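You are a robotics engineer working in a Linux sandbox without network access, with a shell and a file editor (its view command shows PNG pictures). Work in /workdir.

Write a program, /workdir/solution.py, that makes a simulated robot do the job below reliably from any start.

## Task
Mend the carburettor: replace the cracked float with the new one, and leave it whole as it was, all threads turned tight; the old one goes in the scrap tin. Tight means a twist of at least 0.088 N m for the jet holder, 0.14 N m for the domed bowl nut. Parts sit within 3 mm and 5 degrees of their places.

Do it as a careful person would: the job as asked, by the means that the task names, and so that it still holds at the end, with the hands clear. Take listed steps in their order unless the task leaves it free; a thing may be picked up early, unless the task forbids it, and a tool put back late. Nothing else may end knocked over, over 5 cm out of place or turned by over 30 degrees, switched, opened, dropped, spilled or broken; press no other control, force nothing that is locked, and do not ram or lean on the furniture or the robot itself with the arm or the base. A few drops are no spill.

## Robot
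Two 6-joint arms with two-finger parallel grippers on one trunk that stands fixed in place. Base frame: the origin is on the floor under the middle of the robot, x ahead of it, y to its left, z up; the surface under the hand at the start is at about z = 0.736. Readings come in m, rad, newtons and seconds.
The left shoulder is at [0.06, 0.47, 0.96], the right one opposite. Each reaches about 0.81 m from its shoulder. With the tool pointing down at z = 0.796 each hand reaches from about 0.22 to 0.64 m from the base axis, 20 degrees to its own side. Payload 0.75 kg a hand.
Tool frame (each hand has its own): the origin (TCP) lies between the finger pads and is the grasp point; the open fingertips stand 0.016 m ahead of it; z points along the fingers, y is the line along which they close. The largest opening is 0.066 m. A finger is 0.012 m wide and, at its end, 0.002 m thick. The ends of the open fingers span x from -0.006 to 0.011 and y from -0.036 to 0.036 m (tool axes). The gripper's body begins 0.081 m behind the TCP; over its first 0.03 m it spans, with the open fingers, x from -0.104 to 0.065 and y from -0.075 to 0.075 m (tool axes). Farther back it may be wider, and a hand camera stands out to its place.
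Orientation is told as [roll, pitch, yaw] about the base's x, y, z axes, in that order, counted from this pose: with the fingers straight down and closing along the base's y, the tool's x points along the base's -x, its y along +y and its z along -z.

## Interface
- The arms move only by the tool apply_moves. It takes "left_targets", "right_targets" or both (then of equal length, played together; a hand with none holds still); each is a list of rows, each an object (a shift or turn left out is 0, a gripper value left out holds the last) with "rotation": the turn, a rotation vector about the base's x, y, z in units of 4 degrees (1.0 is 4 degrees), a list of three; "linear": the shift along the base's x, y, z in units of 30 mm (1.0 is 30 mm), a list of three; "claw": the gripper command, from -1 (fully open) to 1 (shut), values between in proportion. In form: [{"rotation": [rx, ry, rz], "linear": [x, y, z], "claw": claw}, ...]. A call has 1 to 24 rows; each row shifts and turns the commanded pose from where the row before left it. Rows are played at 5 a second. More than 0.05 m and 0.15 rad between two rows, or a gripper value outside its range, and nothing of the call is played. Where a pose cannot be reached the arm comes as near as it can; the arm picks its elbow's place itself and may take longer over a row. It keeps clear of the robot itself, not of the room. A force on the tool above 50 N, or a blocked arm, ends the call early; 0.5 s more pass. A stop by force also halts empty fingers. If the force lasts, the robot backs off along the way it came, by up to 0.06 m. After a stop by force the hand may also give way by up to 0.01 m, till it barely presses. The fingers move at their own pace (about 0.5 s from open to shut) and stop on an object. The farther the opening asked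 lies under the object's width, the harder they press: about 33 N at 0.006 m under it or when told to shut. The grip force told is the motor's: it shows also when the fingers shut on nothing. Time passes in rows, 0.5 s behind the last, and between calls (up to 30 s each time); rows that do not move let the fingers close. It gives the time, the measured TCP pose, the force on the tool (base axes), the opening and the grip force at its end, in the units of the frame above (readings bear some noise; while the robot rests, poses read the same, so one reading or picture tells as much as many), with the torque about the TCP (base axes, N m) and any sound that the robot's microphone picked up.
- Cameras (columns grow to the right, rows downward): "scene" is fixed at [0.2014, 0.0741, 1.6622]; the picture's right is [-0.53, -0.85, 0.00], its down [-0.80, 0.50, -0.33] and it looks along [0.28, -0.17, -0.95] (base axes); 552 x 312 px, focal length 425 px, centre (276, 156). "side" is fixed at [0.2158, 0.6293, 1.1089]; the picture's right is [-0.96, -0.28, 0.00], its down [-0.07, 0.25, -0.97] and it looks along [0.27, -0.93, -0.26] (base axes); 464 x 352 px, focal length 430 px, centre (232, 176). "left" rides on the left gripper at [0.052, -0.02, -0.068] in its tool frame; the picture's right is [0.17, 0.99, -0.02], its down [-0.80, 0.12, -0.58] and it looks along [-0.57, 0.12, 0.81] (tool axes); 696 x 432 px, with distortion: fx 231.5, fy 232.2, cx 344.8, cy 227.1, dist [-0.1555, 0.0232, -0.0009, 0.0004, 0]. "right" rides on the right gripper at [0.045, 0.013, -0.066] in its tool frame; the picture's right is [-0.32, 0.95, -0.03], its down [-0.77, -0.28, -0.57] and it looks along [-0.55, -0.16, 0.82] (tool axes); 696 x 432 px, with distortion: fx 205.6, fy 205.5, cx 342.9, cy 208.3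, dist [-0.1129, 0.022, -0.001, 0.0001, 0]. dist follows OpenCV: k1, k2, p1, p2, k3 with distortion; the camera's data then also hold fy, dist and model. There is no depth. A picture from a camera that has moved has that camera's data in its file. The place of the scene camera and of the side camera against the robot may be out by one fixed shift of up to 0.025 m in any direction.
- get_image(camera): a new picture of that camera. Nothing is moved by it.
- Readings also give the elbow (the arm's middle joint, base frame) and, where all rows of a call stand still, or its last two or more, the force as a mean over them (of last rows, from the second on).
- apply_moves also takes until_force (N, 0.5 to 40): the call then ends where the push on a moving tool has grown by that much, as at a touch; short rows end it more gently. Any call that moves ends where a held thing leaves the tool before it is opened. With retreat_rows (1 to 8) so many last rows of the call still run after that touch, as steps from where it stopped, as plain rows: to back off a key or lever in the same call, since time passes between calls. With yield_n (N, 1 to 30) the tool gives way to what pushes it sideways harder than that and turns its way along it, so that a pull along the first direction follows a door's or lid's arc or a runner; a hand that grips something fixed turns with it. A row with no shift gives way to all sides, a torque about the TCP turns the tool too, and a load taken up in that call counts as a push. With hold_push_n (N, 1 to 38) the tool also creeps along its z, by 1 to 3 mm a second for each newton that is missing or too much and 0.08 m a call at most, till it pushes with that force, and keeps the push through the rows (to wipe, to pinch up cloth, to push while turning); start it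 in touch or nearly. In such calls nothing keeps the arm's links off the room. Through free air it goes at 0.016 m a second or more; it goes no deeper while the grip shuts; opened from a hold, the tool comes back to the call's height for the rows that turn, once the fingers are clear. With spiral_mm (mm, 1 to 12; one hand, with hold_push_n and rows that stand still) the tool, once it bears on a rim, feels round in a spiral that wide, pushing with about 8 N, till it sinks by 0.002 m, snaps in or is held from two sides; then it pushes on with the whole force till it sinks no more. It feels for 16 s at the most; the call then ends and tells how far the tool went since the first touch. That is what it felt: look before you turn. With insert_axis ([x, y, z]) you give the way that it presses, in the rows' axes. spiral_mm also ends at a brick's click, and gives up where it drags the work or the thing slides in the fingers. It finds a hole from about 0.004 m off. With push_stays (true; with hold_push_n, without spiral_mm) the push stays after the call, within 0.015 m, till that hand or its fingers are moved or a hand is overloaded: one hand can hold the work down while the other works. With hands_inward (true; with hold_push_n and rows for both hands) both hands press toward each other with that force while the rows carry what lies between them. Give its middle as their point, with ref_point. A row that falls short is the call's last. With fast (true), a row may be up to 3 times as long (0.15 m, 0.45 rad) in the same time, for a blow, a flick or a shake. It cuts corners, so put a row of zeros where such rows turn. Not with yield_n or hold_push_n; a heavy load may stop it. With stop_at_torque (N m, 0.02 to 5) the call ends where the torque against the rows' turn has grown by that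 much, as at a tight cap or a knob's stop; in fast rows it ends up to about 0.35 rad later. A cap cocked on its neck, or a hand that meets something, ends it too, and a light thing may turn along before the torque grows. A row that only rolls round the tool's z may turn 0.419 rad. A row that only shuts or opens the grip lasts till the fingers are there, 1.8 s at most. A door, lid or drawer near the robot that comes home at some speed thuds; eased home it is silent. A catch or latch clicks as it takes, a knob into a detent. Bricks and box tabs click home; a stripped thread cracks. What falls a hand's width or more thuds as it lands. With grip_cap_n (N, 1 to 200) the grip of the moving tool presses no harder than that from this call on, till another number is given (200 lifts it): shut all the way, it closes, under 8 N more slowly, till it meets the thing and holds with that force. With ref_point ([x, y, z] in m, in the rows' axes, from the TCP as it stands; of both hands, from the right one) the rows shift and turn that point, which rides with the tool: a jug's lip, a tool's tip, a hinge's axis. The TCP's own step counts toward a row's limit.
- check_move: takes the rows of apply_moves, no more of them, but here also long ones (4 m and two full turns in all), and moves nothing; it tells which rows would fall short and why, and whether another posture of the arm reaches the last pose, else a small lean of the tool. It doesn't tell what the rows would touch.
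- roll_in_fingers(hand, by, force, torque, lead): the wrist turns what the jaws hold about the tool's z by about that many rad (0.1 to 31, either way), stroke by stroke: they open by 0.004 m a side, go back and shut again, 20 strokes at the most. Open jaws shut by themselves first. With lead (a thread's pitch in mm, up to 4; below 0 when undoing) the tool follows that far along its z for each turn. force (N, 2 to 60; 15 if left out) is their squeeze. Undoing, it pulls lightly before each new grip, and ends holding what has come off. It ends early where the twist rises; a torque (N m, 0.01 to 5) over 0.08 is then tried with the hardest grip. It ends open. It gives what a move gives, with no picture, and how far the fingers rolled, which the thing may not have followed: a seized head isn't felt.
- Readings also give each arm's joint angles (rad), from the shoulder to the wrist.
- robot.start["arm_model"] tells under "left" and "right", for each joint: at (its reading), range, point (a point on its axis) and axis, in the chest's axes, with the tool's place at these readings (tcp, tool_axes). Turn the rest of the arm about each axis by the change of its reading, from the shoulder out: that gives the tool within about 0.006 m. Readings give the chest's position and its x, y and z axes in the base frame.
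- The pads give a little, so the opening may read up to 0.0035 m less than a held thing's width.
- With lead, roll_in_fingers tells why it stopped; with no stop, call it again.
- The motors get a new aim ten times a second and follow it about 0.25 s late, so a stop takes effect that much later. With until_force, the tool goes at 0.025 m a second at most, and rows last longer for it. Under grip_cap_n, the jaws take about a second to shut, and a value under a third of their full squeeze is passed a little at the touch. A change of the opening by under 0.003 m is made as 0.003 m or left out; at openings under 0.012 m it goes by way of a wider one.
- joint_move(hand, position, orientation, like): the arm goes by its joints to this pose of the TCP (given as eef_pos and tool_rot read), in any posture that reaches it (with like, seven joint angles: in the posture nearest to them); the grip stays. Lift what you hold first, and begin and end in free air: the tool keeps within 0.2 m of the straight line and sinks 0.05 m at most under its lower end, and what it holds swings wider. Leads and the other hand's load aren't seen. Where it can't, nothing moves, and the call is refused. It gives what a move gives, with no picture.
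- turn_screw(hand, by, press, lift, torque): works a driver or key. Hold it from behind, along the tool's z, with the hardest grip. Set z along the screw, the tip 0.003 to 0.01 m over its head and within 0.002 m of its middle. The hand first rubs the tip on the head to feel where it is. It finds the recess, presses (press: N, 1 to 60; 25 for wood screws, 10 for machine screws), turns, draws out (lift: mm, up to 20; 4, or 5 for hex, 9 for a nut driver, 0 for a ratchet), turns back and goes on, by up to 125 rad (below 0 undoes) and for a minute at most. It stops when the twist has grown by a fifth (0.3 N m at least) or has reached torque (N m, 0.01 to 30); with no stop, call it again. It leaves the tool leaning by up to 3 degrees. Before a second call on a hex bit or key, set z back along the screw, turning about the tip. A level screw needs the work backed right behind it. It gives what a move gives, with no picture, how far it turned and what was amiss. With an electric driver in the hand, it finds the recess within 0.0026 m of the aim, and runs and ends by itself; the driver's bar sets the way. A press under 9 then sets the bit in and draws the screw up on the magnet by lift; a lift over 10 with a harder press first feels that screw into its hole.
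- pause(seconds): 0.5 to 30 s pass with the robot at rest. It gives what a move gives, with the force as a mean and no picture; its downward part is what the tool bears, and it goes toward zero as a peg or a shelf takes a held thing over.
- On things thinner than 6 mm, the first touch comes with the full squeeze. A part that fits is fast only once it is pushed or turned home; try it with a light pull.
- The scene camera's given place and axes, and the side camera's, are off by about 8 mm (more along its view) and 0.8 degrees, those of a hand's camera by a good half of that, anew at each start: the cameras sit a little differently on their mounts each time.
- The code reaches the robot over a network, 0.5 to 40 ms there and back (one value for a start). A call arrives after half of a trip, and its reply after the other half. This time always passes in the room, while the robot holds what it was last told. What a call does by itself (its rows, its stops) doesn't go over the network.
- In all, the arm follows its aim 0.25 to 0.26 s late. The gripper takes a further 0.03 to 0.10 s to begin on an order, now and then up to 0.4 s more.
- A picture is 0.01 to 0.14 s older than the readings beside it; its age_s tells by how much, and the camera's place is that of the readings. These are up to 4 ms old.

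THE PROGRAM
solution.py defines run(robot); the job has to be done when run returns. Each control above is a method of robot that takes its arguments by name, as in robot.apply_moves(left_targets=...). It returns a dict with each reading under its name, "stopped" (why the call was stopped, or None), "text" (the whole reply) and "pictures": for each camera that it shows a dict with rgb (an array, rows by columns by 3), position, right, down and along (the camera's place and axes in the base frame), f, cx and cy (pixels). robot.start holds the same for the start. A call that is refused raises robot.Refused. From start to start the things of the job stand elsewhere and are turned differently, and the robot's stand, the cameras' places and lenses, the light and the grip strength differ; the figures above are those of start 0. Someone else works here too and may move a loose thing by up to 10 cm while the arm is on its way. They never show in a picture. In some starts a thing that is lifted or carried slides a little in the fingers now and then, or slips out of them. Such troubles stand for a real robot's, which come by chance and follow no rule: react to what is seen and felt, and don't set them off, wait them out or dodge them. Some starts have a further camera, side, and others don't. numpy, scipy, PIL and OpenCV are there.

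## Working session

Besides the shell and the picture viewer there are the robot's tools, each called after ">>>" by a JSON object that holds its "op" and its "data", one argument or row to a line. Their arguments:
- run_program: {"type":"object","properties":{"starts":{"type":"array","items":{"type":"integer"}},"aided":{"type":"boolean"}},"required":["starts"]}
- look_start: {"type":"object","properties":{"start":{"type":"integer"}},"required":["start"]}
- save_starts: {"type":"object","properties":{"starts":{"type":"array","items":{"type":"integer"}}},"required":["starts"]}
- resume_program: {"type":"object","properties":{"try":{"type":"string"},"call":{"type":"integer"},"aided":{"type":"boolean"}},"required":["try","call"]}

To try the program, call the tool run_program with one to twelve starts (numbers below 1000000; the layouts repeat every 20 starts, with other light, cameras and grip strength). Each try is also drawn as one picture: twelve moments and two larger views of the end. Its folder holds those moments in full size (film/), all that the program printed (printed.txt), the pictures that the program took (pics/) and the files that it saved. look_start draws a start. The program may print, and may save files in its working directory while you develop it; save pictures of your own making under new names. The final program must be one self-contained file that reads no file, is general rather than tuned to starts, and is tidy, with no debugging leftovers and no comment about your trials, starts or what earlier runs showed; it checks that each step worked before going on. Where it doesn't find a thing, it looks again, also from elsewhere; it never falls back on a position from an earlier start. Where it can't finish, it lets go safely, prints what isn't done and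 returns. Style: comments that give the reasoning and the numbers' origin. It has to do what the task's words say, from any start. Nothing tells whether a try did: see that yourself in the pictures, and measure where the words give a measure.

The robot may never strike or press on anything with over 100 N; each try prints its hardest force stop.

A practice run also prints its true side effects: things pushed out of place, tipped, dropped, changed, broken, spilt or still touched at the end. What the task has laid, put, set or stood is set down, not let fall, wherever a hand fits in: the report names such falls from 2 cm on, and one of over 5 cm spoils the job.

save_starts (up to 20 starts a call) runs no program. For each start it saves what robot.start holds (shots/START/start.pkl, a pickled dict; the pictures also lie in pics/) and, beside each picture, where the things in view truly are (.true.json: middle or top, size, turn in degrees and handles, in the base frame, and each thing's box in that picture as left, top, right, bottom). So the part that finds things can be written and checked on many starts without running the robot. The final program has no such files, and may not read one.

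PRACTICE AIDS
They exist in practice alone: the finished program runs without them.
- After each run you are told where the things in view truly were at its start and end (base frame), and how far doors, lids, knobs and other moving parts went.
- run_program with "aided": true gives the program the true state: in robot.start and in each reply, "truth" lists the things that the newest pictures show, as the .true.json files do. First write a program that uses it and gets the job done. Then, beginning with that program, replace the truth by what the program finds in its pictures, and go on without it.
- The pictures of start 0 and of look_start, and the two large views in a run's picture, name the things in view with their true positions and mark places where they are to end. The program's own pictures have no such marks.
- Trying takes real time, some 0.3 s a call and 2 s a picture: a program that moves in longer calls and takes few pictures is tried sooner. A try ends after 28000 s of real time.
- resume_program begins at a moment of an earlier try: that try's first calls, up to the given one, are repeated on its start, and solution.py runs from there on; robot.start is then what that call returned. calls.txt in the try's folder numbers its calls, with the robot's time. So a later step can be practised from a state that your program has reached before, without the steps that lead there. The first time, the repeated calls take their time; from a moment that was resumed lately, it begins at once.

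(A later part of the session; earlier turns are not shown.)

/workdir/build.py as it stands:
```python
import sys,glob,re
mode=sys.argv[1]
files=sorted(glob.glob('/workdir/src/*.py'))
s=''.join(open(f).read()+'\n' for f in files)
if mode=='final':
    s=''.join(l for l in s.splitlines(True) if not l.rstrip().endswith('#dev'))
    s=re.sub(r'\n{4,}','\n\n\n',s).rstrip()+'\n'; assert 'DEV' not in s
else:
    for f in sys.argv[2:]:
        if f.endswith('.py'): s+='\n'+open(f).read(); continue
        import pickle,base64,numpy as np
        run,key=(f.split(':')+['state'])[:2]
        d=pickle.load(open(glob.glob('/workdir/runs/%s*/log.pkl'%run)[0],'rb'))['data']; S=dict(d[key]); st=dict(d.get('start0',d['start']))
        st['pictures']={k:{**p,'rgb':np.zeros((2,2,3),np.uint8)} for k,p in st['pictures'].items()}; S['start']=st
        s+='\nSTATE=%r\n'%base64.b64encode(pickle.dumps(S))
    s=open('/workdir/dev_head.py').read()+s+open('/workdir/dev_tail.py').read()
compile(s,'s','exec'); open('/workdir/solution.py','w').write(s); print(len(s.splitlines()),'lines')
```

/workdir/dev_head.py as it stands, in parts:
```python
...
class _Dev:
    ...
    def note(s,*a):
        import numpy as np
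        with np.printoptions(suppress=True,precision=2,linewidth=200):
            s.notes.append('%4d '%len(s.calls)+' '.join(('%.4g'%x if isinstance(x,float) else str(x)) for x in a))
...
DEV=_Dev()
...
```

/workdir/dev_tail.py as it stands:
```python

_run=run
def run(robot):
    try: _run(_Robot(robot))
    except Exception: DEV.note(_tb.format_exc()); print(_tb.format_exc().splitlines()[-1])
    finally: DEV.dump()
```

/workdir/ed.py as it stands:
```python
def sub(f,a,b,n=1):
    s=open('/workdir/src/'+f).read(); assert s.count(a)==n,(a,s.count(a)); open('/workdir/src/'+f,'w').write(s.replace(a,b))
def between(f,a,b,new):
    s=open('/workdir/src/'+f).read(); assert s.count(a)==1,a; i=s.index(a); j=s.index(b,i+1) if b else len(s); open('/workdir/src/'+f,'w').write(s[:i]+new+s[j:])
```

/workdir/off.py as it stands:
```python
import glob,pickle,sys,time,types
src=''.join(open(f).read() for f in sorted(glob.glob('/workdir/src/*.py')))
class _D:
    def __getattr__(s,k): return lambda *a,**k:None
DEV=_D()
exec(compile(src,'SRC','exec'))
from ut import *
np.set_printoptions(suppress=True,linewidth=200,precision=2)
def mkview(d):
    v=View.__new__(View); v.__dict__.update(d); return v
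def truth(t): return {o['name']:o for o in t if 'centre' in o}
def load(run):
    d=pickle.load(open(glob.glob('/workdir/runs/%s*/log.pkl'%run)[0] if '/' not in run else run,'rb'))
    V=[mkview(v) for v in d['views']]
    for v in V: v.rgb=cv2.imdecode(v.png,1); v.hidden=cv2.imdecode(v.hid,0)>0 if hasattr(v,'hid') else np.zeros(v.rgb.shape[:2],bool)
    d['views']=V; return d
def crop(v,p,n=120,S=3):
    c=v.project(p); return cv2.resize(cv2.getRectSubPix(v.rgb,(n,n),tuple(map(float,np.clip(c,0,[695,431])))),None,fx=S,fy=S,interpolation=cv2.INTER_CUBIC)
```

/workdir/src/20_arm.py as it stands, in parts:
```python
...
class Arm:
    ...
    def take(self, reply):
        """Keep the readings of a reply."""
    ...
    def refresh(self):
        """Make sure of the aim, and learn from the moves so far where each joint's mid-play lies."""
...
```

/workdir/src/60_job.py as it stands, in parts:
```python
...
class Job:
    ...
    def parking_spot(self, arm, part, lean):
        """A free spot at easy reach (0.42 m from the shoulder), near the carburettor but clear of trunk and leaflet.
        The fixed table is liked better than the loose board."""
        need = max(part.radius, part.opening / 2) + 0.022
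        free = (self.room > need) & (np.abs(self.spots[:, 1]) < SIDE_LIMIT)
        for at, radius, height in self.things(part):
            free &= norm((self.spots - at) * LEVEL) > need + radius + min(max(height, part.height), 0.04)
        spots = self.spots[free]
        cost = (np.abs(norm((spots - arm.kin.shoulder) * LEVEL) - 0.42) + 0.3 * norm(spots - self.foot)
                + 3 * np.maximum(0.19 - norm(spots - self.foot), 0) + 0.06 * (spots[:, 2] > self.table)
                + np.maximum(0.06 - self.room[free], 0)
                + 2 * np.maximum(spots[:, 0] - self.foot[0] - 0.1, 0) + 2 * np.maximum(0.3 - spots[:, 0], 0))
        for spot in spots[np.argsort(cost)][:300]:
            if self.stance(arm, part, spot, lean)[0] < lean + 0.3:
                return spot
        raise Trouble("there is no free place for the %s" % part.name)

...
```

View /workdir/pics/a.png

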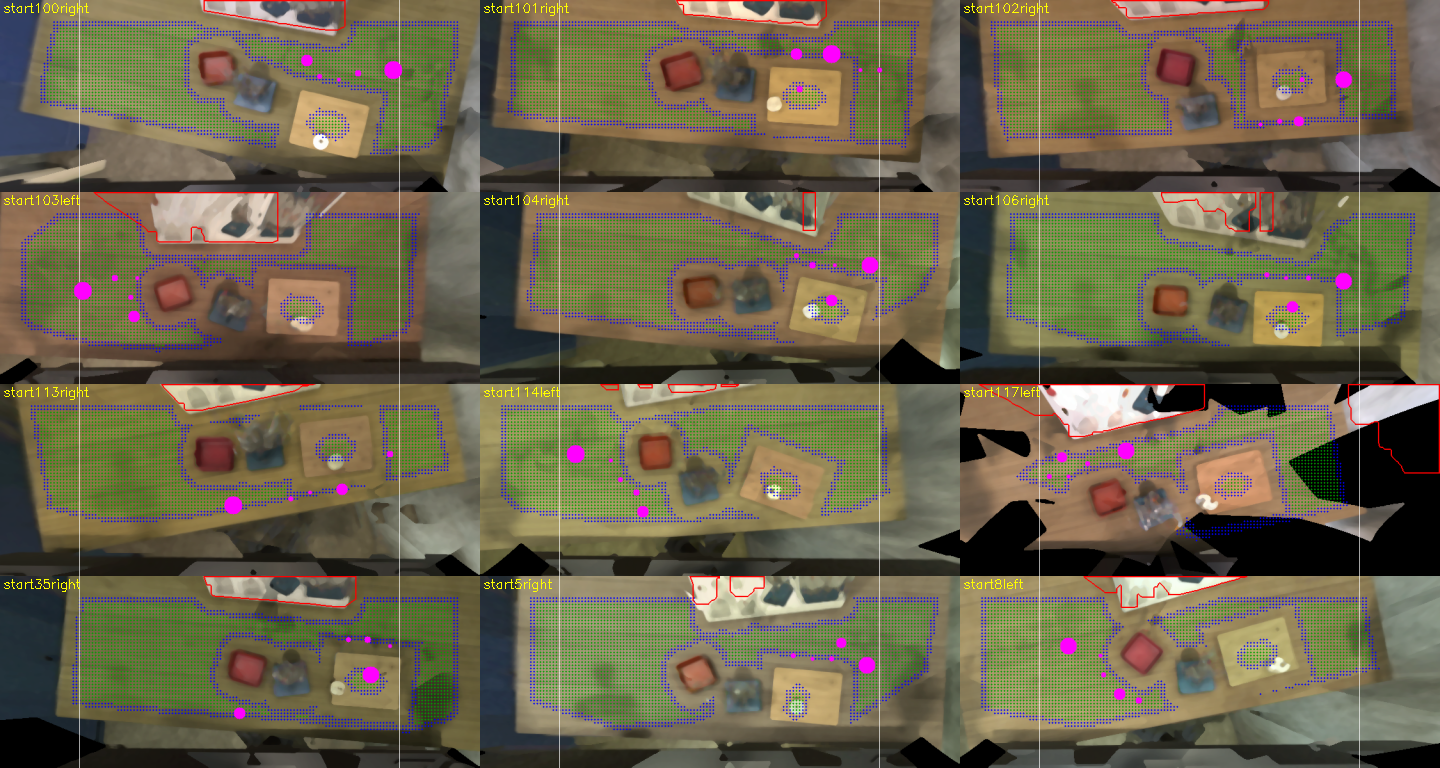

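```bash
cd /workdir && python3 - <<'E'
from ed import *
sub('60_job.py','np.abs(self.spots[:, 1])','np.abs(self.spots[..., 1])')
E
python3 t_park.py | sed 's/np.float64//g' | cut -c1-100 && python3 -c "
import cv2; a=cv2.imread('pics/a.png'); cv2.imwrite('pics/a.png',cv2.resize(a,None,fx=.8,fy=.8,interpolation=cv2.INTER_AREA))"
```

```text
start100 0.45,-0.31(0.00) 0.47,-0.37(0.00) 0.48,-0.48(0.00) 0.46,-0.25(0.00) 0.51,-0.21(0.00) | back
    tin [('left', (0.35), [0.38, -0.3])] new [('right', (0.0), [0.0, 0.0])]
start101 0.48,-0.44(0.00) 0.42,-0.25(0.00) 0.53,-0.35(0.00) 0.48,-0.50(0.00) 0.53,-0.24(0.00) | back
    tin [('left', (0.35), [0.35, 0.0])] new [('right', (0.0), [0.26, -2.6])]
start102 0.31,-0.19(0.03) 0.32,-0.25(0.00) 0.45,-0.45(0.00) 0.45,-0.32(0.00) 0.32,-0.31(0.00) | back
    tin [('left', (0.09), [0.19, -0.3])] new [('right', (0.0), [0.0, 0.0])]
start103 0.43,0.32(0.00) 0.43,0.39(0.00) 0.39,0.49(0.00) 0.37,0.34(0.00) 0.31,0.33(0.00) | back 0.00
    tin [('left', (0.0), [0.0, 0.0])] new [('right', (0.0), [0.0, 0.0])]
start104 0.47,-0.36(0.00) 0.47,-0.29(0.00) 0.47,-0.47(0.00) 0.50,-0.24(0.05) 0.36,-0.35(0.00) | back
    tin [('right', (0.26), [0.7, 0.3])] new [('right', (0.0), [0.0, 0.0])]
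start106 0.43,-0.27(0.00) 0.43,-0.34(0.00) 0.42,-0.45(0.00) 0.44,-0.21(0.00) 0.34,-0.29(0.00) | back
    tin [('left', (0.26), [0.26, 0.0])] new [('right', (0.0), [0.0, 0.0])]
start113 0.36,-0.22(0.00) 0.48,-0.47(0.00) 0.32,0.02(0.00) 0.34,-0.16(0.10) 0.37,-0.32(0.00) | back 
    tin [('left', (0.61), [0.61, 0.0])] new [('right', (0.09), [0.09, 0.0])]
start114 0.46,0.34(0.00) 0.36,0.26(0.00) 0.48,0.45(0.00) 0.40,0.31(0.00) 0.30,0.24(0.03) | back 0.00
    tin [('left', (0.0), [0.0, 0.0])] new [('right', (0.26), [0.26, 0.0])]
start117 0.41,0.41(0.00) 0.45,0.35(0.03) 0.49,0.23(0.06) 0.41,0.47(0.00) 0.47,0.43(0.16) | back 0.00
    tin [('left', (0.0), [0.15, 0.3])] new [('left', (0.0), [0.0, 0.0])]
start35 0.48,-0.47(0.00) 0.50,-0.40(0.00) 0.39,-0.41(0.00) 0.50,-0.34(0.00) 0.27,0.00(0.00) | back 0
    tin [('right', (0.0), [0.08, 0.0])] new [('right', (0.0), [0.2, -2.0])]
start5 0.44,-0.29(0.00) 0.44,-0.35(0.00) 0.42,-0.46(0.00) 0.45,-0.23(0.00) 0.49,-0.38(0.00) | back 0
    tin [('left', (0.17), [0.17, 0.0])] new [('right', (0.0), [0.03, -0.3])]
start8 0.45,0.31(0.00) 0.31,0.19(0.01) 0.48,0.41(0.00) 0.39,0.30(0.00) 0.33,0.25(0.00) | back 0.00 0
    tin [('left', (0.0), [0.0, 0.0])] new [('right', (0.09), [0.09, 0.0])]
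```

```bash
cd /workdir && python3 build.py dev
```

```text
1552 lines
```

>>> {"op": "run_program", "data": {
  "starts": [113,117,100,101,102,104,106,107,109,110,112,119],
  "aided": true
}}

```text
start 113: the program ran to its end; ended at 374 s after 200 calls; force stops 0; side effects: none; picture: runs/022_start113/film.png
truly, at the start (base frame, m): carburettor body middle [0.478, -0.074, 0.806], turned -81.0 degrees; float middle [0.447, -0.289, 0.75], turned 30.0 degrees; float bowl middle [0.478, -0.074, 0.843], turned -81.0 degrees; red fibre washer middle [0.478, -0.074, 0.869], turned -81.0 degrees; domed bowl nut middle [0.478, -0.074, 0.878], turned -81.0 degrees; scrap tin top [0.464, 0.076, 0.738], turned -89.0 degrees; carburettor parts board middle [0.499, -0.296, 0.742], turned -82.0 degrees; scrap tin middle [0.464, 0.076, 0.747], turned -89.0 degrees
truly, at the end (base frame, m): carburettor body middle [0.478, -0.074, 0.806], turned -81.0 degrees; float middle [0.447, -0.289, 0.75], turned 30.0 degrees; float bowl middle [0.478, -0.074, 0.843], turned -81.0 degrees; red fibre washer middle [0.478, -0.074, 0.869], turned -81.0 degrees; domed bowl nut middle [0.478, -0.074, 0.878], turned -81.0 degrees; scrap tin top [0.464, 0.076, 0.738], turned -89.0 degrees; carburettor parts board middle [0.499, -0.296, 0.742], turned -82.0 degrees
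Stopped: the right arm was stopped on its way. Not done: domed nut to the table, washer to the table, bowl to the table, jet holder to the table, baffle to the table, cracked float to the tin, new float to the stud, baffle to the stud, jet holder to the stud, bowl to the stud, washer to the stud, domed nut to the stud.

start 117: the program ran to its end; ended at 534 s after 276 calls; force stops 0; side effects: none; picture: runs/022_start117/film.png
truly, at the start (base frame, m): carburettor body middle [0.312, 0.14, 0.817], turned -70.0 degrees; float middle [0.33, -0.017, 0.764], turned 51.0 degrees; float bowl middle [0.312, 0.14, 0.852], turned -70.0 degrees; domed bowl nut middle [0.312, 0.14, 0.885], turned -70.0 degrees; scrap tin top [0.342, 0.279, 0.753], turned -73.0 degrees; scrap tin middle [0.342, 0.279, 0.762], turned -73.0 degrees; carburettor leaflet middle [0.672, 0.206, 0.881], turned -77.0 degrees
truly, at the end (base frame, m): carburettor body middle [0.312, 0.14, 0.817], turned -70.0 degrees; float middle [0.33, -0.017, 0.764], turned 51.0 degrees; float bowl middle [0.312, 0.14, 0.852], turned -70.0 degrees; red fibre washer middle [0.312, 0.14, 0.876], turned -70.0 degrees; domed bowl nut middle [0.312, 0.14, 0.885], turned -70.0 degrees; scrap tin top [0.342, 0.279, 0.753], turned -73.0 degrees; scrap tin middle [0.342, 0.279, 0.762], turned -73.0 degrees
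Stopped: the left arm was stopped on its way. Not done: domed nut to the table, washer to the table, bowl to the table, jet holder to the table, baffle to the table, cracked float to the tin, new float to the stud, baffle to the stud, jet holder to the stud, bowl to the stud, washer to the stud, domed nut to the stud.

start 100: the program ran to its end; ended at 388 s after 209 calls; force stops 0; side effects: none; picture: runs/022_start100/film.png
truly, at the start (base frame, m): carburettor body middle [0.418, -0.059, 0.809], turned -107.0 degrees; float middle [0.272, -0.254, 0.752], turned -121.0 degrees; float bowl middle [0.418, -0.059, 0.846], turned -107.0 degrees; red fibre washer middle [0.418, -0.059, 0.872], turned -107.0 degrees; domed bowl nut middle [0.418, -0.059, 0.881], turned -107.0 degrees; scrap tin top [0.491, 0.059, 0.74], turned -85.0 degrees; scrap tin middle [0.491, 0.059, 0.749], turned -85.0 degrees; carburettor parts board middle [0.321, -0.283, 0.744], turned -104.0 degrees
truly, at the end (base frame, m): carburettor body middle [0.418, -0.059, 0.809], turned -107.0 degrees; float middle [0.272, -0.254, 0.752], turned -121.0 degrees; float bowl middle [0.418, -0.059, 0.846], turned -107.0 degrees; red fibre washer middle [0.418, -0.059, 0.872], turned -107.0 degrees; domed bowl nut middle [0.418, -0.059, 0.881], turned -107.0 degrees; scrap tin top [0.491, 0.059, 0.74], turned -85.0 degrees; carburettor parts board middle [0.321, -0.283, 0.744], turned -104.0 degrees
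Stopped: the right arm was stopped on its way. Not done: domed nut to the table, washer to the table, bowl to the table, jet holder to the table, baffle to the table, cracked float to the tin, new float to the stud, baffle to the stud, jet holder to the stud, bowl to the stud, washer to the stud, domed nut to the stud.

start 101: the program ran to its end; ended at 390 s after 208 calls; force stops 0; side effects: none; picture: runs/022_start101/film.png
truly, at the start (base frame, m): carburettor body middle [0.435, -0.051, 0.806], turned -96.0 degrees; float middle [0.373, -0.168, 0.749], turned -100.0 degrees; float bowl middle [0.435, -0.051, 0.843], turned -96.0 degrees; red fibre washer middle [0.435, -0.051, 0.87], turned -96.0 degrees; domed bowl nut middle [0.435, -0.051, 0.879], turned -96.0 degrees; scrap tin top [0.467, 0.115, 0.736], turned -73.0 degrees; scrap tin middle [0.467, 0.115, 0.744], turned -73.0 degrees; carburettor parts board middle [0.401, -0.26, 0.74], turned -93.0 degrees
truly, at the end (base frame, m): carburettor body middle [0.435, -0.051, 0.806], turned -96.0 degrees; float middle [0.373, -0.168, 0.749], turned -100.0 degrees; float bowl middle [0.435, -0.051, 0.843], turned -96.0 degrees; red fibre washer middle [0.435, -0.051, 0.87], turned -96.0 degrees; domed bowl nut middle [0.435, -0.051, 0.879], turned -96.0 degrees; scrap tin top [0.467, 0.115, 0.736], turned -73.0 degrees; carburettor parts board middle [0.401, -0.26, 0.74], turned -93.0 degrees
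Stopped: the right arm was stopped on its way. Not done: domed nut to the table, washer to the table, bowl to the table, jet holder to the table, baffle to the table, cracked float to the tin, new float to the stud, baffle to the stud, jet holder to the stud, bowl to the stud, washer to the stud, domed nut to the stud.

start 102: the program ran to its end; ended at 376 s after 202 calls; force stops 0; side effects: none; picture: runs/022_start102/film.png
truly, at the start (base frame, m): carburettor body middle [0.345, -0.001, 0.817], turned -79.0 degrees; float middle [0.404, -0.256, 0.762], turned -23.0 degrees; float bowl middle [0.345, -0.001, 0.854], turned -79.0 degrees; red fibre washer middle [0.345, -0.001, 0.879], turned -79.0 degrees; domed bowl nut middle [0.345, -0.001, 0.888], turned -79.0 degrees; scrap tin top [0.479, 0.072, 0.75], turned -102.0 degrees; scrap tin middle [0.479, 0.072, 0.758], turned -102.0 degrees; carburettor parts board middle [0.451, -0.285, 0.754], turned -85.0 degrees
truly, at the end (base frame, m): carburettor body middle [0.345, -0.001, 0.817], turned -79.0 degrees; float middle [0.404, -0.256, 0.762], turned -23.0 degrees; float bowl middle [0.345, -0.001, 0.854], turned -79.0 degrees; red fibre washer middle [0.345, -0.001, 0.879], turned -79.0 degrees; domed bowl nut middle [0.345, -0.001, 0.888], turned -79.0 degrees; scrap tin top [0.479, 0.072, 0.75], turned -102.0 degrees; carburettor parts board middle [0.451, -0.285, 0.754], turned -85.0 degrees
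Stopped: the right arm was stopped on its way. Not done: domed nut to the table, washer to the table, bowl to the table, jet holder to the table, baffle to the table, cracked float to the tin, new float to the stud, baffle to the stud, jet holder to the stud, bowl to the stud, washer to the stud, domed nut to the stud.

start 104: the program ran to its end; ended at 377 s after 195 calls; force stops 0; side effects: none; picture: runs/022_start104/film.png
truly, at the start (base frame, m): carburettor body middle [0.373, -0.108, 0.82], turned -83.0 degrees; float middle [0.324, -0.29, 0.765], turned 153.0 degrees; float bowl middle [0.373, -0.108, 0.857], turned -83.0 degrees; red fibre washer middle [0.373, -0.108, 0.883], turned -83.0 degrees; domed bowl nut middle [0.373, -0.108, 0.891], turned -83.0 degrees; scrap tin top [0.386, 0.045, 0.753], turned -83.0 degrees; scrap tin middle [0.386, 0.045, 0.761], turned -83.0 degrees; carburettor parts board middle [0.328, -0.345, 0.757], turned -103.0 degrees; carburettor leaflet middle [0.71, -0.144, 0.881], turned -108.0 degrees
truly, at the end (base frame, m): carburettor body middle [0.373, -0.108, 0.82], turned -83.0 degrees; float middle [0.324, -0.29, 0.765], turned 153.0 degrees; float bowl middle [0.373, -0.108, 0.857], turned -83.0 degrees; red fibre washer middle [0.373, -0.108, 0.883], turned -83.0 degrees; domed bowl nut middle [0.373, -0.108, 0.891], turned -83.0 degrees; scrap tin top [0.386, 0.045, 0.753], turned -83.0 degrees; carburettor parts board middle [0.328, -0.345, 0.757], turned -103.0 degrees
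Stopped: the right arm was stopped on its way. Not done: domed nut to the table, washer to the table, bowl to the table, jet holder to the table, baffle to the table, cracked float to the tin, new float to the stud, baffle to the stud, jet holder to the stud, bowl to the stud, washer to the stud, domed nut to the stud.

start 106: the program ran to its end; ended at 381 s after 196 calls; force stops 0; side effects: none; picture: runs/022_start106/film.png
truly, at the start (base frame, m): carburettor body middle [0.322, -0.087, 0.814], turned -106.0 degrees; float middle [0.275, -0.252, 0.759], turned 162.0 degrees; float bowl middle [0.322, -0.087, 0.851], turned -106.0 degrees; red fibre washer middle [0.322, -0.087, 0.876], turned -106.0 degrees; domed bowl nut middle [0.322, -0.087, 0.885], turned -106.0 degrees; scrap tin top [0.358, 0.086, 0.747], turned -94.0 degrees; scrap tin middle [0.358, 0.086, 0.755], turned -94.0 degrees; carburettor parts board middle [0.308, -0.275, 0.751], turned -92.0 degrees; carburettor leaflet middle [0.656, -0.139, 0.876], turned -100.0 degrees
truly, at the end (base frame, m): carburettor body middle [0.322, -0.087, 0.814], turned -106.0 degrees; float middle [0.275, -0.252, 0.759], turned 162.0 degrees; float bowl middle [0.322, -0.087, 0.851], turned -106.0 degrees; red fibre washer middle [0.322, -0.087, 0.876], turned -106.0 degrees; domed bowl nut middle [0.322, -0.087, 0.885], turned -106.0 degrees; scrap tin top [0.358, 0.086, 0.747], turned -94.0 degrees; carburettor parts board middle [0.308, -0.275, 0.751], turned -92.0 degrees
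Stopped: the right arm was stopped on its way. Not done: domed nut to the table, washer to the table, bowl to the table, jet holder to the table, baffle to the table, cracked float to the tin, new float to the stud, baffle to the stud, jet holder to the stud, bowl to the stud, washer to the stud, domed nut to the stud.

start 107: the program ran to its end; ended at 381 s after 204 calls; force stops 0; side effects: none; picture: runs/022_start107/film.png
truly, at the start (base frame, m): carburettor body middle [0.338, 0.016, 0.807], turned -63.0 degrees; float middle [0.369, -0.182, 0.753], turned 152.0 degrees; float bowl middle [0.338, 0.016, 0.842], turned -63.0 degrees; red fibre washer middle [0.338, 0.016, 0.867], turned -63.0 degrees; domed bowl nut middle [0.338, 0.016, 0.876], turned -63.0 degrees; scrap tin top [0.474, 0.079, 0.742], turned -78.0 degrees; carburettor parts board middle [0.442, -0.231, 0.745], turned -87.0 degrees; scrap tin middle [0.474, 0.079, 0.75], turned -78.0 degrees
truly, at the end (base frame, m): carburettor body middle [0.338, 0.016, 0.807], turned -63.0 degrees; float middle [0.369, -0.182, 0.753], turned 152.0 degrees; float bowl middle [0.338, 0.016, 0.842], turned -63.0 degrees; red fibre washer middle [0.338, 0.016, 0.867], turned -63.0 degrees; domed bowl nut middle [0.338, 0.016, 0.876], turned -63.0 degrees; scrap tin top [0.474, 0.079, 0.742], turned -78.0 degrees; carburettor parts board middle [0.442, -0.231, 0.745], turned -87.0 degrees
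Stopped: the left arm was stopped on its way. Not done: domed nut to the table, washer to the table, bowl to the table, jet holder to the table, baffle to the table, cracked float to the tin, new float to the stud, baffle to the stud, jet holder to the stud, bowl to the stud, washer to the stud, domed nut to the stud.

start 109: the program ran to its end; ended at 375 s after 195 calls; force stops 0; side effects: none; picture: runs/022_start109/film.png
truly, at the start (base frame, m): carburettor body middle [0.326, -0.106, 0.807], turned -63.0 degrees; float middle [0.386, -0.256, 0.752], turned -34.0 degrees; float bowl middle [0.326, -0.106, 0.843], turned -63.0 degrees; red fibre washer middle [0.326, -0.106, 0.869], turned -63.0 degrees; domed bowl nut middle [0.326, -0.106, 0.878], turned -63.0 degrees; scrap tin top [0.43, 0.067, 0.74], turned -111.0 degrees; scrap tin middle [0.43, 0.067, 0.748], turned -111.0 degrees; carburettor parts board middle [0.395, -0.324, 0.744], turned -93.0 degrees
truly, at the end (base frame, m): carburettor body middle [0.326, -0.106, 0.807], turned -63.0 degrees; float middle [0.386, -0.256, 0.752], turned -34.0 degrees; float bowl middle [0.326, -0.106, 0.843], turned -63.0 degrees; red fibre washer middle [0.326, -0.106, 0.869], turned -63.0 degrees; domed bowl nut middle [0.326, -0.106, 0.878], turned -63.0 degrees; scrap tin top [0.43, 0.067, 0.74], turned -111.0 degrees; carburettor parts board middle [0.395, -0.324, 0.744], turned -93.0 degrees
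Stopped: the right arm was stopped on its way. Not done: domed nut to the table, washer to the table, bowl to the table, jet holder to the table, baffle to the table, cracked float to the tin, new float to the stud, baffle to the stud, jet holder to the stud, bowl to the stud, washer to the stud, domed nut to the stud.

start 110: the program ran to its end; ended at 382 s after 203 calls; force stops 0; side effects: none; picture: runs/022_start110/film.png
truly, at the start (base frame, m): carburettor body middle [0.336, -0.048, 0.811], turned -122.0 degrees; float middle [0.314, -0.186, 0.757], turned 8.0 degrees; float bowl middle [0.336, -0.048, 0.847], turned -122.0 degrees; red fibre washer middle [0.336, -0.048, 0.872], turned -122.0 degrees; domed bowl nut middle [0.336, -0.048, 0.881], turned -122.0 degrees; scrap tin top [0.452, 0.036, 0.745], turned -123.0 degrees; carburettor parts board middle [0.316, -0.298, 0.749], turned -112.0 degrees; scrap tin middle [0.452, 0.036, 0.754], turned -123.0 degrees
truly, at the end (base frame, m): carburettor body middle [0.336, -0.048, 0.811], turned -122.0 degrees; float middle [0.314, -0.186, 0.757], turned 8.0 degrees; float bowl middle [0.336, -0.048, 0.847], turned -122.0 degrees; red fibre washer middle [0.336, -0.048, 0.872], turned -122.0 degrees; domed bowl nut middle [0.336, -0.048, 0.881], turned -122.0 degrees; scrap tin top [0.452, 0.036, 0.745], turned -123.0 degrees; carburettor parts board middle [0.316, -0.298, 0.749], turned -112.0 degrees
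Stopped: the right arm was stopped on its way. Not done: domed nut to the table, washer to the table, bowl to the table, jet holder to the table, baffle to the table, cracked float to the tin, new float to the stud, baffle to the stud, jet holder to the stud, bowl to the stud, washer to the stud, domed nut to the stud.

start 112: the program ran to its end; ended at 386 s after 207 calls; force stops 0; side effects: none; picture: runs/022_start112/film.png
truly, at the start (base frame, m): carburettor body middle [0.389, -0.08, 0.815], turned -106.0 degrees; float middle [0.275, -0.209, 0.758], turned 126.0 degrees; float bowl middle [0.389, -0.08, 0.852], turned -106.0 degrees; red fibre washer middle [0.389, -0.08, 0.878], turned -106.0 degrees; domed bowl nut middle [0.389, -0.08, 0.887], turned -106.0 degrees; scrap tin top [0.413, 0.06, 0.745], turned -70.0 degrees; scrap tin middle [0.413, 0.06, 0.753], turned -70.0 degrees; carburettor parts board middle [0.263, -0.278, 0.75], turned -102.0 degrees; carburettor leaflet middle [0.687, -0.121, 0.874], turned -84.0 degrees
truly, at the end (base frame, m): carburettor body middle [0.389, -0.08, 0.815], turned -106.0 degrees; float middle [0.275, -0.209, 0.758], turned 126.0 degrees; float bowl middle [0.389, -0.08, 0.852], turned -106.0 degrees; red fibre washer middle [0.389, -0.08, 0.878], turned -106.0 degrees; domed bowl nut middle [0.389, -0.08, 0.887], turned -106.0 degrees; scrap tin top [0.413, 0.06, 0.745], turned -70.0 degrees; carburettor parts board middle [0.263, -0.278, 0.75], turned -102.0 degrees
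Stopped: the right arm was stopped on its way. Not done: domed nut to the table, washer to the table, bowl to the table, jet holder to the table, baffle to the table, cracked float to the tin, new float to the stud, baffle to the stud, jet holder to the stud, bowl to the stud, washer to the stud, domed nut to the stud.

start 119: the program ran to its end; ended at 373 s after 195 calls; force stops 0; side effects: none; picture: runs/022_start119/film.png
truly, at the start (base frame, m): carburettor body middle [0.33, -0.07, 0.814], turned -116.0 degrees; float middle [0.31, -0.337, 0.76], turned 14.0 degrees; float bowl middle [0.33, -0.07, 0.849], turned -116.0 degrees; red fibre washer middle [0.33, -0.07, 0.875], turned -116.0 degrees; domed bowl nut middle [0.33, -0.07, 0.883], turned -116.0 degrees; scrap tin top [0.465, 0.043, 0.748], turned -97.0 degrees; scrap tin middle [0.465, 0.043, 0.756], turned -97.0 degrees; carburettor parts board middle [0.353, -0.365, 0.752], turned -96.0 degrees; carburettor leaflet middle [0.736, -0.074, 0.877], turned -110.0 degrees
truly, at the end (base frame, m): carburettor body middle [0.33, -0.07, 0.814], turned -116.0 degrees; float middle [0.31, -0.337, 0.76], turned 14.0 degrees; float bowl middle [0.33, -0.07, 0.849], turned -116.0 degrees; red fibre washer middle [0.33, -0.07, 0.875], turned -116.0 degrees; domed bowl nut middle [0.33, -0.07, 0.883], turned -116.0 degrees; scrap tin top [0.465, 0.043, 0.748], turned -97.0 degrees; carburettor parts board middle [0.353, -0.365, 0.752], turned -96.0 degrees
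Stopped: the right arm was stopped on its way. Not done: domed nut to the table, washer to the table, bowl to the table, jet holder to the table, baffle to the table, cracked float to the tin, new float to the stud, baffle to the stud, jet holder to the stud, bowl to the stud, washer to the stud, domed nut to the stud.
```

```bash
cd /workdir && grep -m3 STOP runs/022_start100/notes.txt; for s in 117 107 109 110 112 119; do grep -E " main | tin | float |touch" runs/022_start$s/notes.txt | grep -v " T " | cut -c5-90 | tr '\n' ' '; echo; done; python3 - <<'E'
from ed import *
A='20_arm.py'
between(A,'''            stopped = self.take(self.robot.apply_moves(''','''        if self.load and self.width <''','''            if self.take(self.robot.apply_moves(**targets, **options))["stopped"]:
                break
        stopped = self.reply["stopped"] or np.abs(self.aim - self.motors).max() > 0.3
        if stopped:                         # the sum of the rows no longer tells the aim
            DEV.note("STOP", stopped)  #dev
            self.aim, self.slack = self.motors + self.sag, np.zeros(6)
            self.refresh()
        elif abs(self.force[2]) < 4.5:
            self.trail.append((self.motors - start, self.aim - self.motors))
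''')
E
cat > x_washer.py <<'E'
STEPS=[("domed nut","table")]+[("washer","table"),("washer","stud")]*3
E
python3 build.py dev x_washer.py
```

```text
  67 STOP a row fell short
 136 STOP a row fell short
 205 STOP a row fell short






1552 lines
```

>>> {"op": "run_program", "data": {
  "starts": [117],
  "aided": true
}}

```text
start 117: the program ran to its end; ended at 1310 s after 1034 calls; force stops 0; side effects: none; picture: runs/023_start117/film.png
truly, at the start (base frame, m): carburettor body middle [0.312, 0.14, 0.817], turned -70.0 degrees; float middle [0.33, -0.017, 0.764], turned 51.0 degrees; float bowl middle [0.312, 0.14, 0.852], turned -70.0 degrees; domed bowl nut middle [0.312, 0.14, 0.885], turned -70.0 degrees; scrap tin top [0.342, 0.279, 0.753], turned -73.0 degrees; scrap tin middle [0.342, 0.279, 0.762], turned -73.0 degrees; carburettor leaflet middle [0.672, 0.206, 0.881], turned -77.0 degrees
truly, at the end (base frame, m): carburettor body middle [0.312, 0.141, 0.817], turned -70.0 degrees; float middle [0.33, -0.017, 0.764], turned 51.0 degrees; float bowl middle [0.313, 0.14, 0.852], turned -70.0 degrees; red fibre washer middle [0.313, 0.14, 0.877], turned -76.0 degrees; domed bowl nut middle [0.418, 0.387, 0.756], turned 77.0 degrees; scrap tin top [0.342, 0.279, 0.753], turned -73.0 degrees; scrap tin middle [0.342, 0.279, 0.762], turned -73.0 degrees; carburettor parts board middle [0.393, -0.105, 0.756], turned -78.0 degrees
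```

```bash
cd /workdir && ls runs | tail -20 && cat runs/023_start117/notes.txt | head -100; wc -l src/*.py
```

```text
020_start8
021_start113
021_start114
021_start117
021_start35
021_start5
021_start8
022_start100
022_start101
022_start102
022_start104
022_start106
022_start107
022_start109
022_start110
022_start112
022_start113
022_start117
022_start119
023_start117
   0 == survey
  82 right carb 0.5381 [310.   140.   875.86] 0.7509 [  2.32  -0.23   1.33  -6.95  17.   -13.88]
  82 left carb 0.6642 [308.   142.   873.75] 0.7488 [-3.51  2.77  1.72 24.49 28.37 26.11]
 102 main left foot [307.23 142.22 748.75] scale 0.9368 share 0.7941
 127 touch [0.7 -0.7 0.8] w0.0 F8 
 137 tin 0.8522 [337.23 282.22 748.75] 1.885
 137 float 1 0.4622 [322.   -17.78 756.29]
 137 CP 0
 156 body [ 0.13 -0.3   0.47] 0.9852 0.8958
 156 route left 0 0
 156 == take domed nut
 194 flats [13.6 14.5 13.2] 0.2982
 200 regrip [-0.4 0.4 -1.1] w12.1 F0 
 203 undone 0.9232 [0.0 0.6 2.1] w12.1 F10 
 212 regrip [0.6 0.1 -0.5] w12.3 F1 
 215 undone 1.758 [0.3 0.0 3.6] w12.3 F1 
 221 regrip [0.2 0.1 -1.2] w12.3 F-1 
 224 undone 2.592 [0.3 0.0 3.7] w12.3 F6 
 237 regrip [-0.2 0.4 0.2] w12.3 F-1 
 240 undone 3.425 [-0.3 0.4 5.9] w12.3 F4 
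 246 regrip [0.5 0.0 -0.4] w12.3 F1 
 249 undone 4.259 [0.5 -0.4 6.3] w12.3 F7 
 258 regrip [0.1 -0.3 -0.5] w12.3 F1 
 261 undone 5.092 [0.1 -0.2 7.0] w12.3 F6 
 267 regrip [0.1 -0.6 -1.1] w12.3 F1 
 271 undone 5.925 [0.2 -0.5 7.1] w12.3 F6 
 279 regrip [-1.2 -0.3 -1.3] w12.5 F0 
 282 undone 6.758 [-0.5 1.1 7.6] w12.5 F4 
 285      T ttor body [312, 141, 817] y-70 t0  bowl nut [312, 140, 891] y-157 t0
 294 drawn True [0.2 -0.5 -0.4] w12.5 F-3 
 295      T ttor body [312, 141, 817] y-70 t0  bowl nut [313, 140, 903] y-157 t0
 295 == set domed nut
 302      T ttor body [312, 141, 817] y-70 t0  bowl nut [418, 389, 778] y77 t0
 319 down [0.4 -0.3 -0.6] w12.5 F11 
 323 released [-0.1 -0.5 -0.0] w27.5 F-0 
 333      T ttor body [312, 141, 817] y-70 t0  bowl nut [418, 387, 756] y77 t0
 339 seen [0.93 0.25 0.48] 1 0.9
 339 CP 1
 360 body [-0.05  0.5  -0.42] 1 0.9872
 360 route left 0 0
 360 == take washer
 402 pre-grip [0.3 -0.8 -2.9] w29.9 F3 
 403 gripped [-0.1 -0.6 -2.9] w17.6 F-0 
 404      T ttor body [312, 141, 817] y-70 t0 re washer [312, 141, 877] y-75 t2
 416 drawn True [-0.1 0.5 0.1] w17.6 F-4 
 417      T ttor body [312, 141, 817] y-70 t0 re washer [312, 141, 897] y-75 t2
 417 == set washer
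 423      T ttor body [312, 141, 817] y-70 t0 re washer [416, 449, 773] y-25 t2
 442 down [0.5 0.1 3.2] w17.6 F9 
 445 released [0.0 0.1 0.0] w33.7 F-2 
 454      T ttor body [312, 141, 817] y-70 t0 re washer [419, 448, 750] y-26 t0
 460 seen [-0.62 -0.35 -4.26] 1 0.9
 460 CP 2
 480 body [ 0.02 -0.09 -0.99] 0.9912 0.9487
 480 route left 0 0
 480 == pick washer
 486 seen [ 0.23  0.32 -0.  ] 1 0.9
 492 seen [-0.33  0.07 -0.  ] 1 0.9
 515 pre-grip [-1.0 -0.1 0.7] w30.1 F4 
 516 gripped [-0.4 -0.6 0.3] w17.6 F0 
 517      T ttor body [312, 141, 817] y-70 t0 re washer [419, 447, 750] y-26 t0
 525 == put washer
 531      T ttor body [312, 141, 817] y-70 t0 re washer [314, 140, 904] y-76 t0
 549 contact [0.3 -1.0 -0.8] w17.6 F8 
 550      T ttor body [312, 141, 817] y-70 t0 re washer [313, 140, 877] y-76 t0
 552 released [0.1 0.1 0.0] w33.7 F-0 
 586 inspect 0 1
 586 CP 3
 586 body [-0.1   0.13 -0.45] 0.999 1
 586 route left 0 0
 586 == take washer
 629 pre-grip [0.5 -0.3 -2.7] w27.5 F4 
 630 gripped [0.4 -0.5 -2.6] w17.6 F-1 
 631      T ttor body [312, 141, 817] y-70 t0 re washer [312, 140, 877] y-75 t0
 643 drawn True [0.1 0.2 0.4] w17.6 F-3 
 644      T ttor body [312, 141, 817] y-70 t0 re washer [312, 140, 897] y-75 t0
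 644 == set washer
 651      T ttor body [312, 141, 817] y-70 t0 re washer [418, 448, 772] y-26 t0
 666 down [-0.5 -0.1 3.0] w17.6 F10 
 670 released [-0.3 -0.6 -0.2] w33.7 F-2 
 680      T ttor body [312, 141, 817] y-70 t0 re washer [418, 448, 750] y-26 t0
 686 seen [ 0.1   0.55 -3.97] 1 0.9
 686 CP 4
 706 body [-0.01 -0.01 -0.56] 1 0.9872
 706 route left 0 0
 706 == pick washer
 712 seen [ 0.55 -0.09  0.  ] 1 0.9
 718 seen [-0.47  0.01 -0.  ] 1 0.9
 738 pre-grip [0.4 -0.8 0.6] w29.9 F1 
 739 gripped [1.6 -1.1 1.0] w17.6 F-0 
 740      T ttor body [312, 141, 817] y-70 t0 re washer [418, 447, 750] y-26 t0
 749 == put washer
 755      T ttor body [312, 141, 817] y-70 t0 re washer [313, 141, 904] y-75 t1
 773 contact [0.5 -0.2 -0.5] w17.8 F7 
 774      T ttor body [312, 141, 817] y-70 t0 re washer [312, 141, 877] y-75 t0
 777 released [-0.2 -0.1 -0.0] w33.9 F0 
 808 inspect 0 1
 808 CP 5
 808 body [ 0.09  0.01 -0.21] 1 0.9615
 808 route left 0 0
  145 src/10_core.py
  250 src/20_arm.py
  188 src/30_calib.py
  226 src/40_vision.py
   50 src/50_parts.py
  642 src/60_job.py
 1501 total
```

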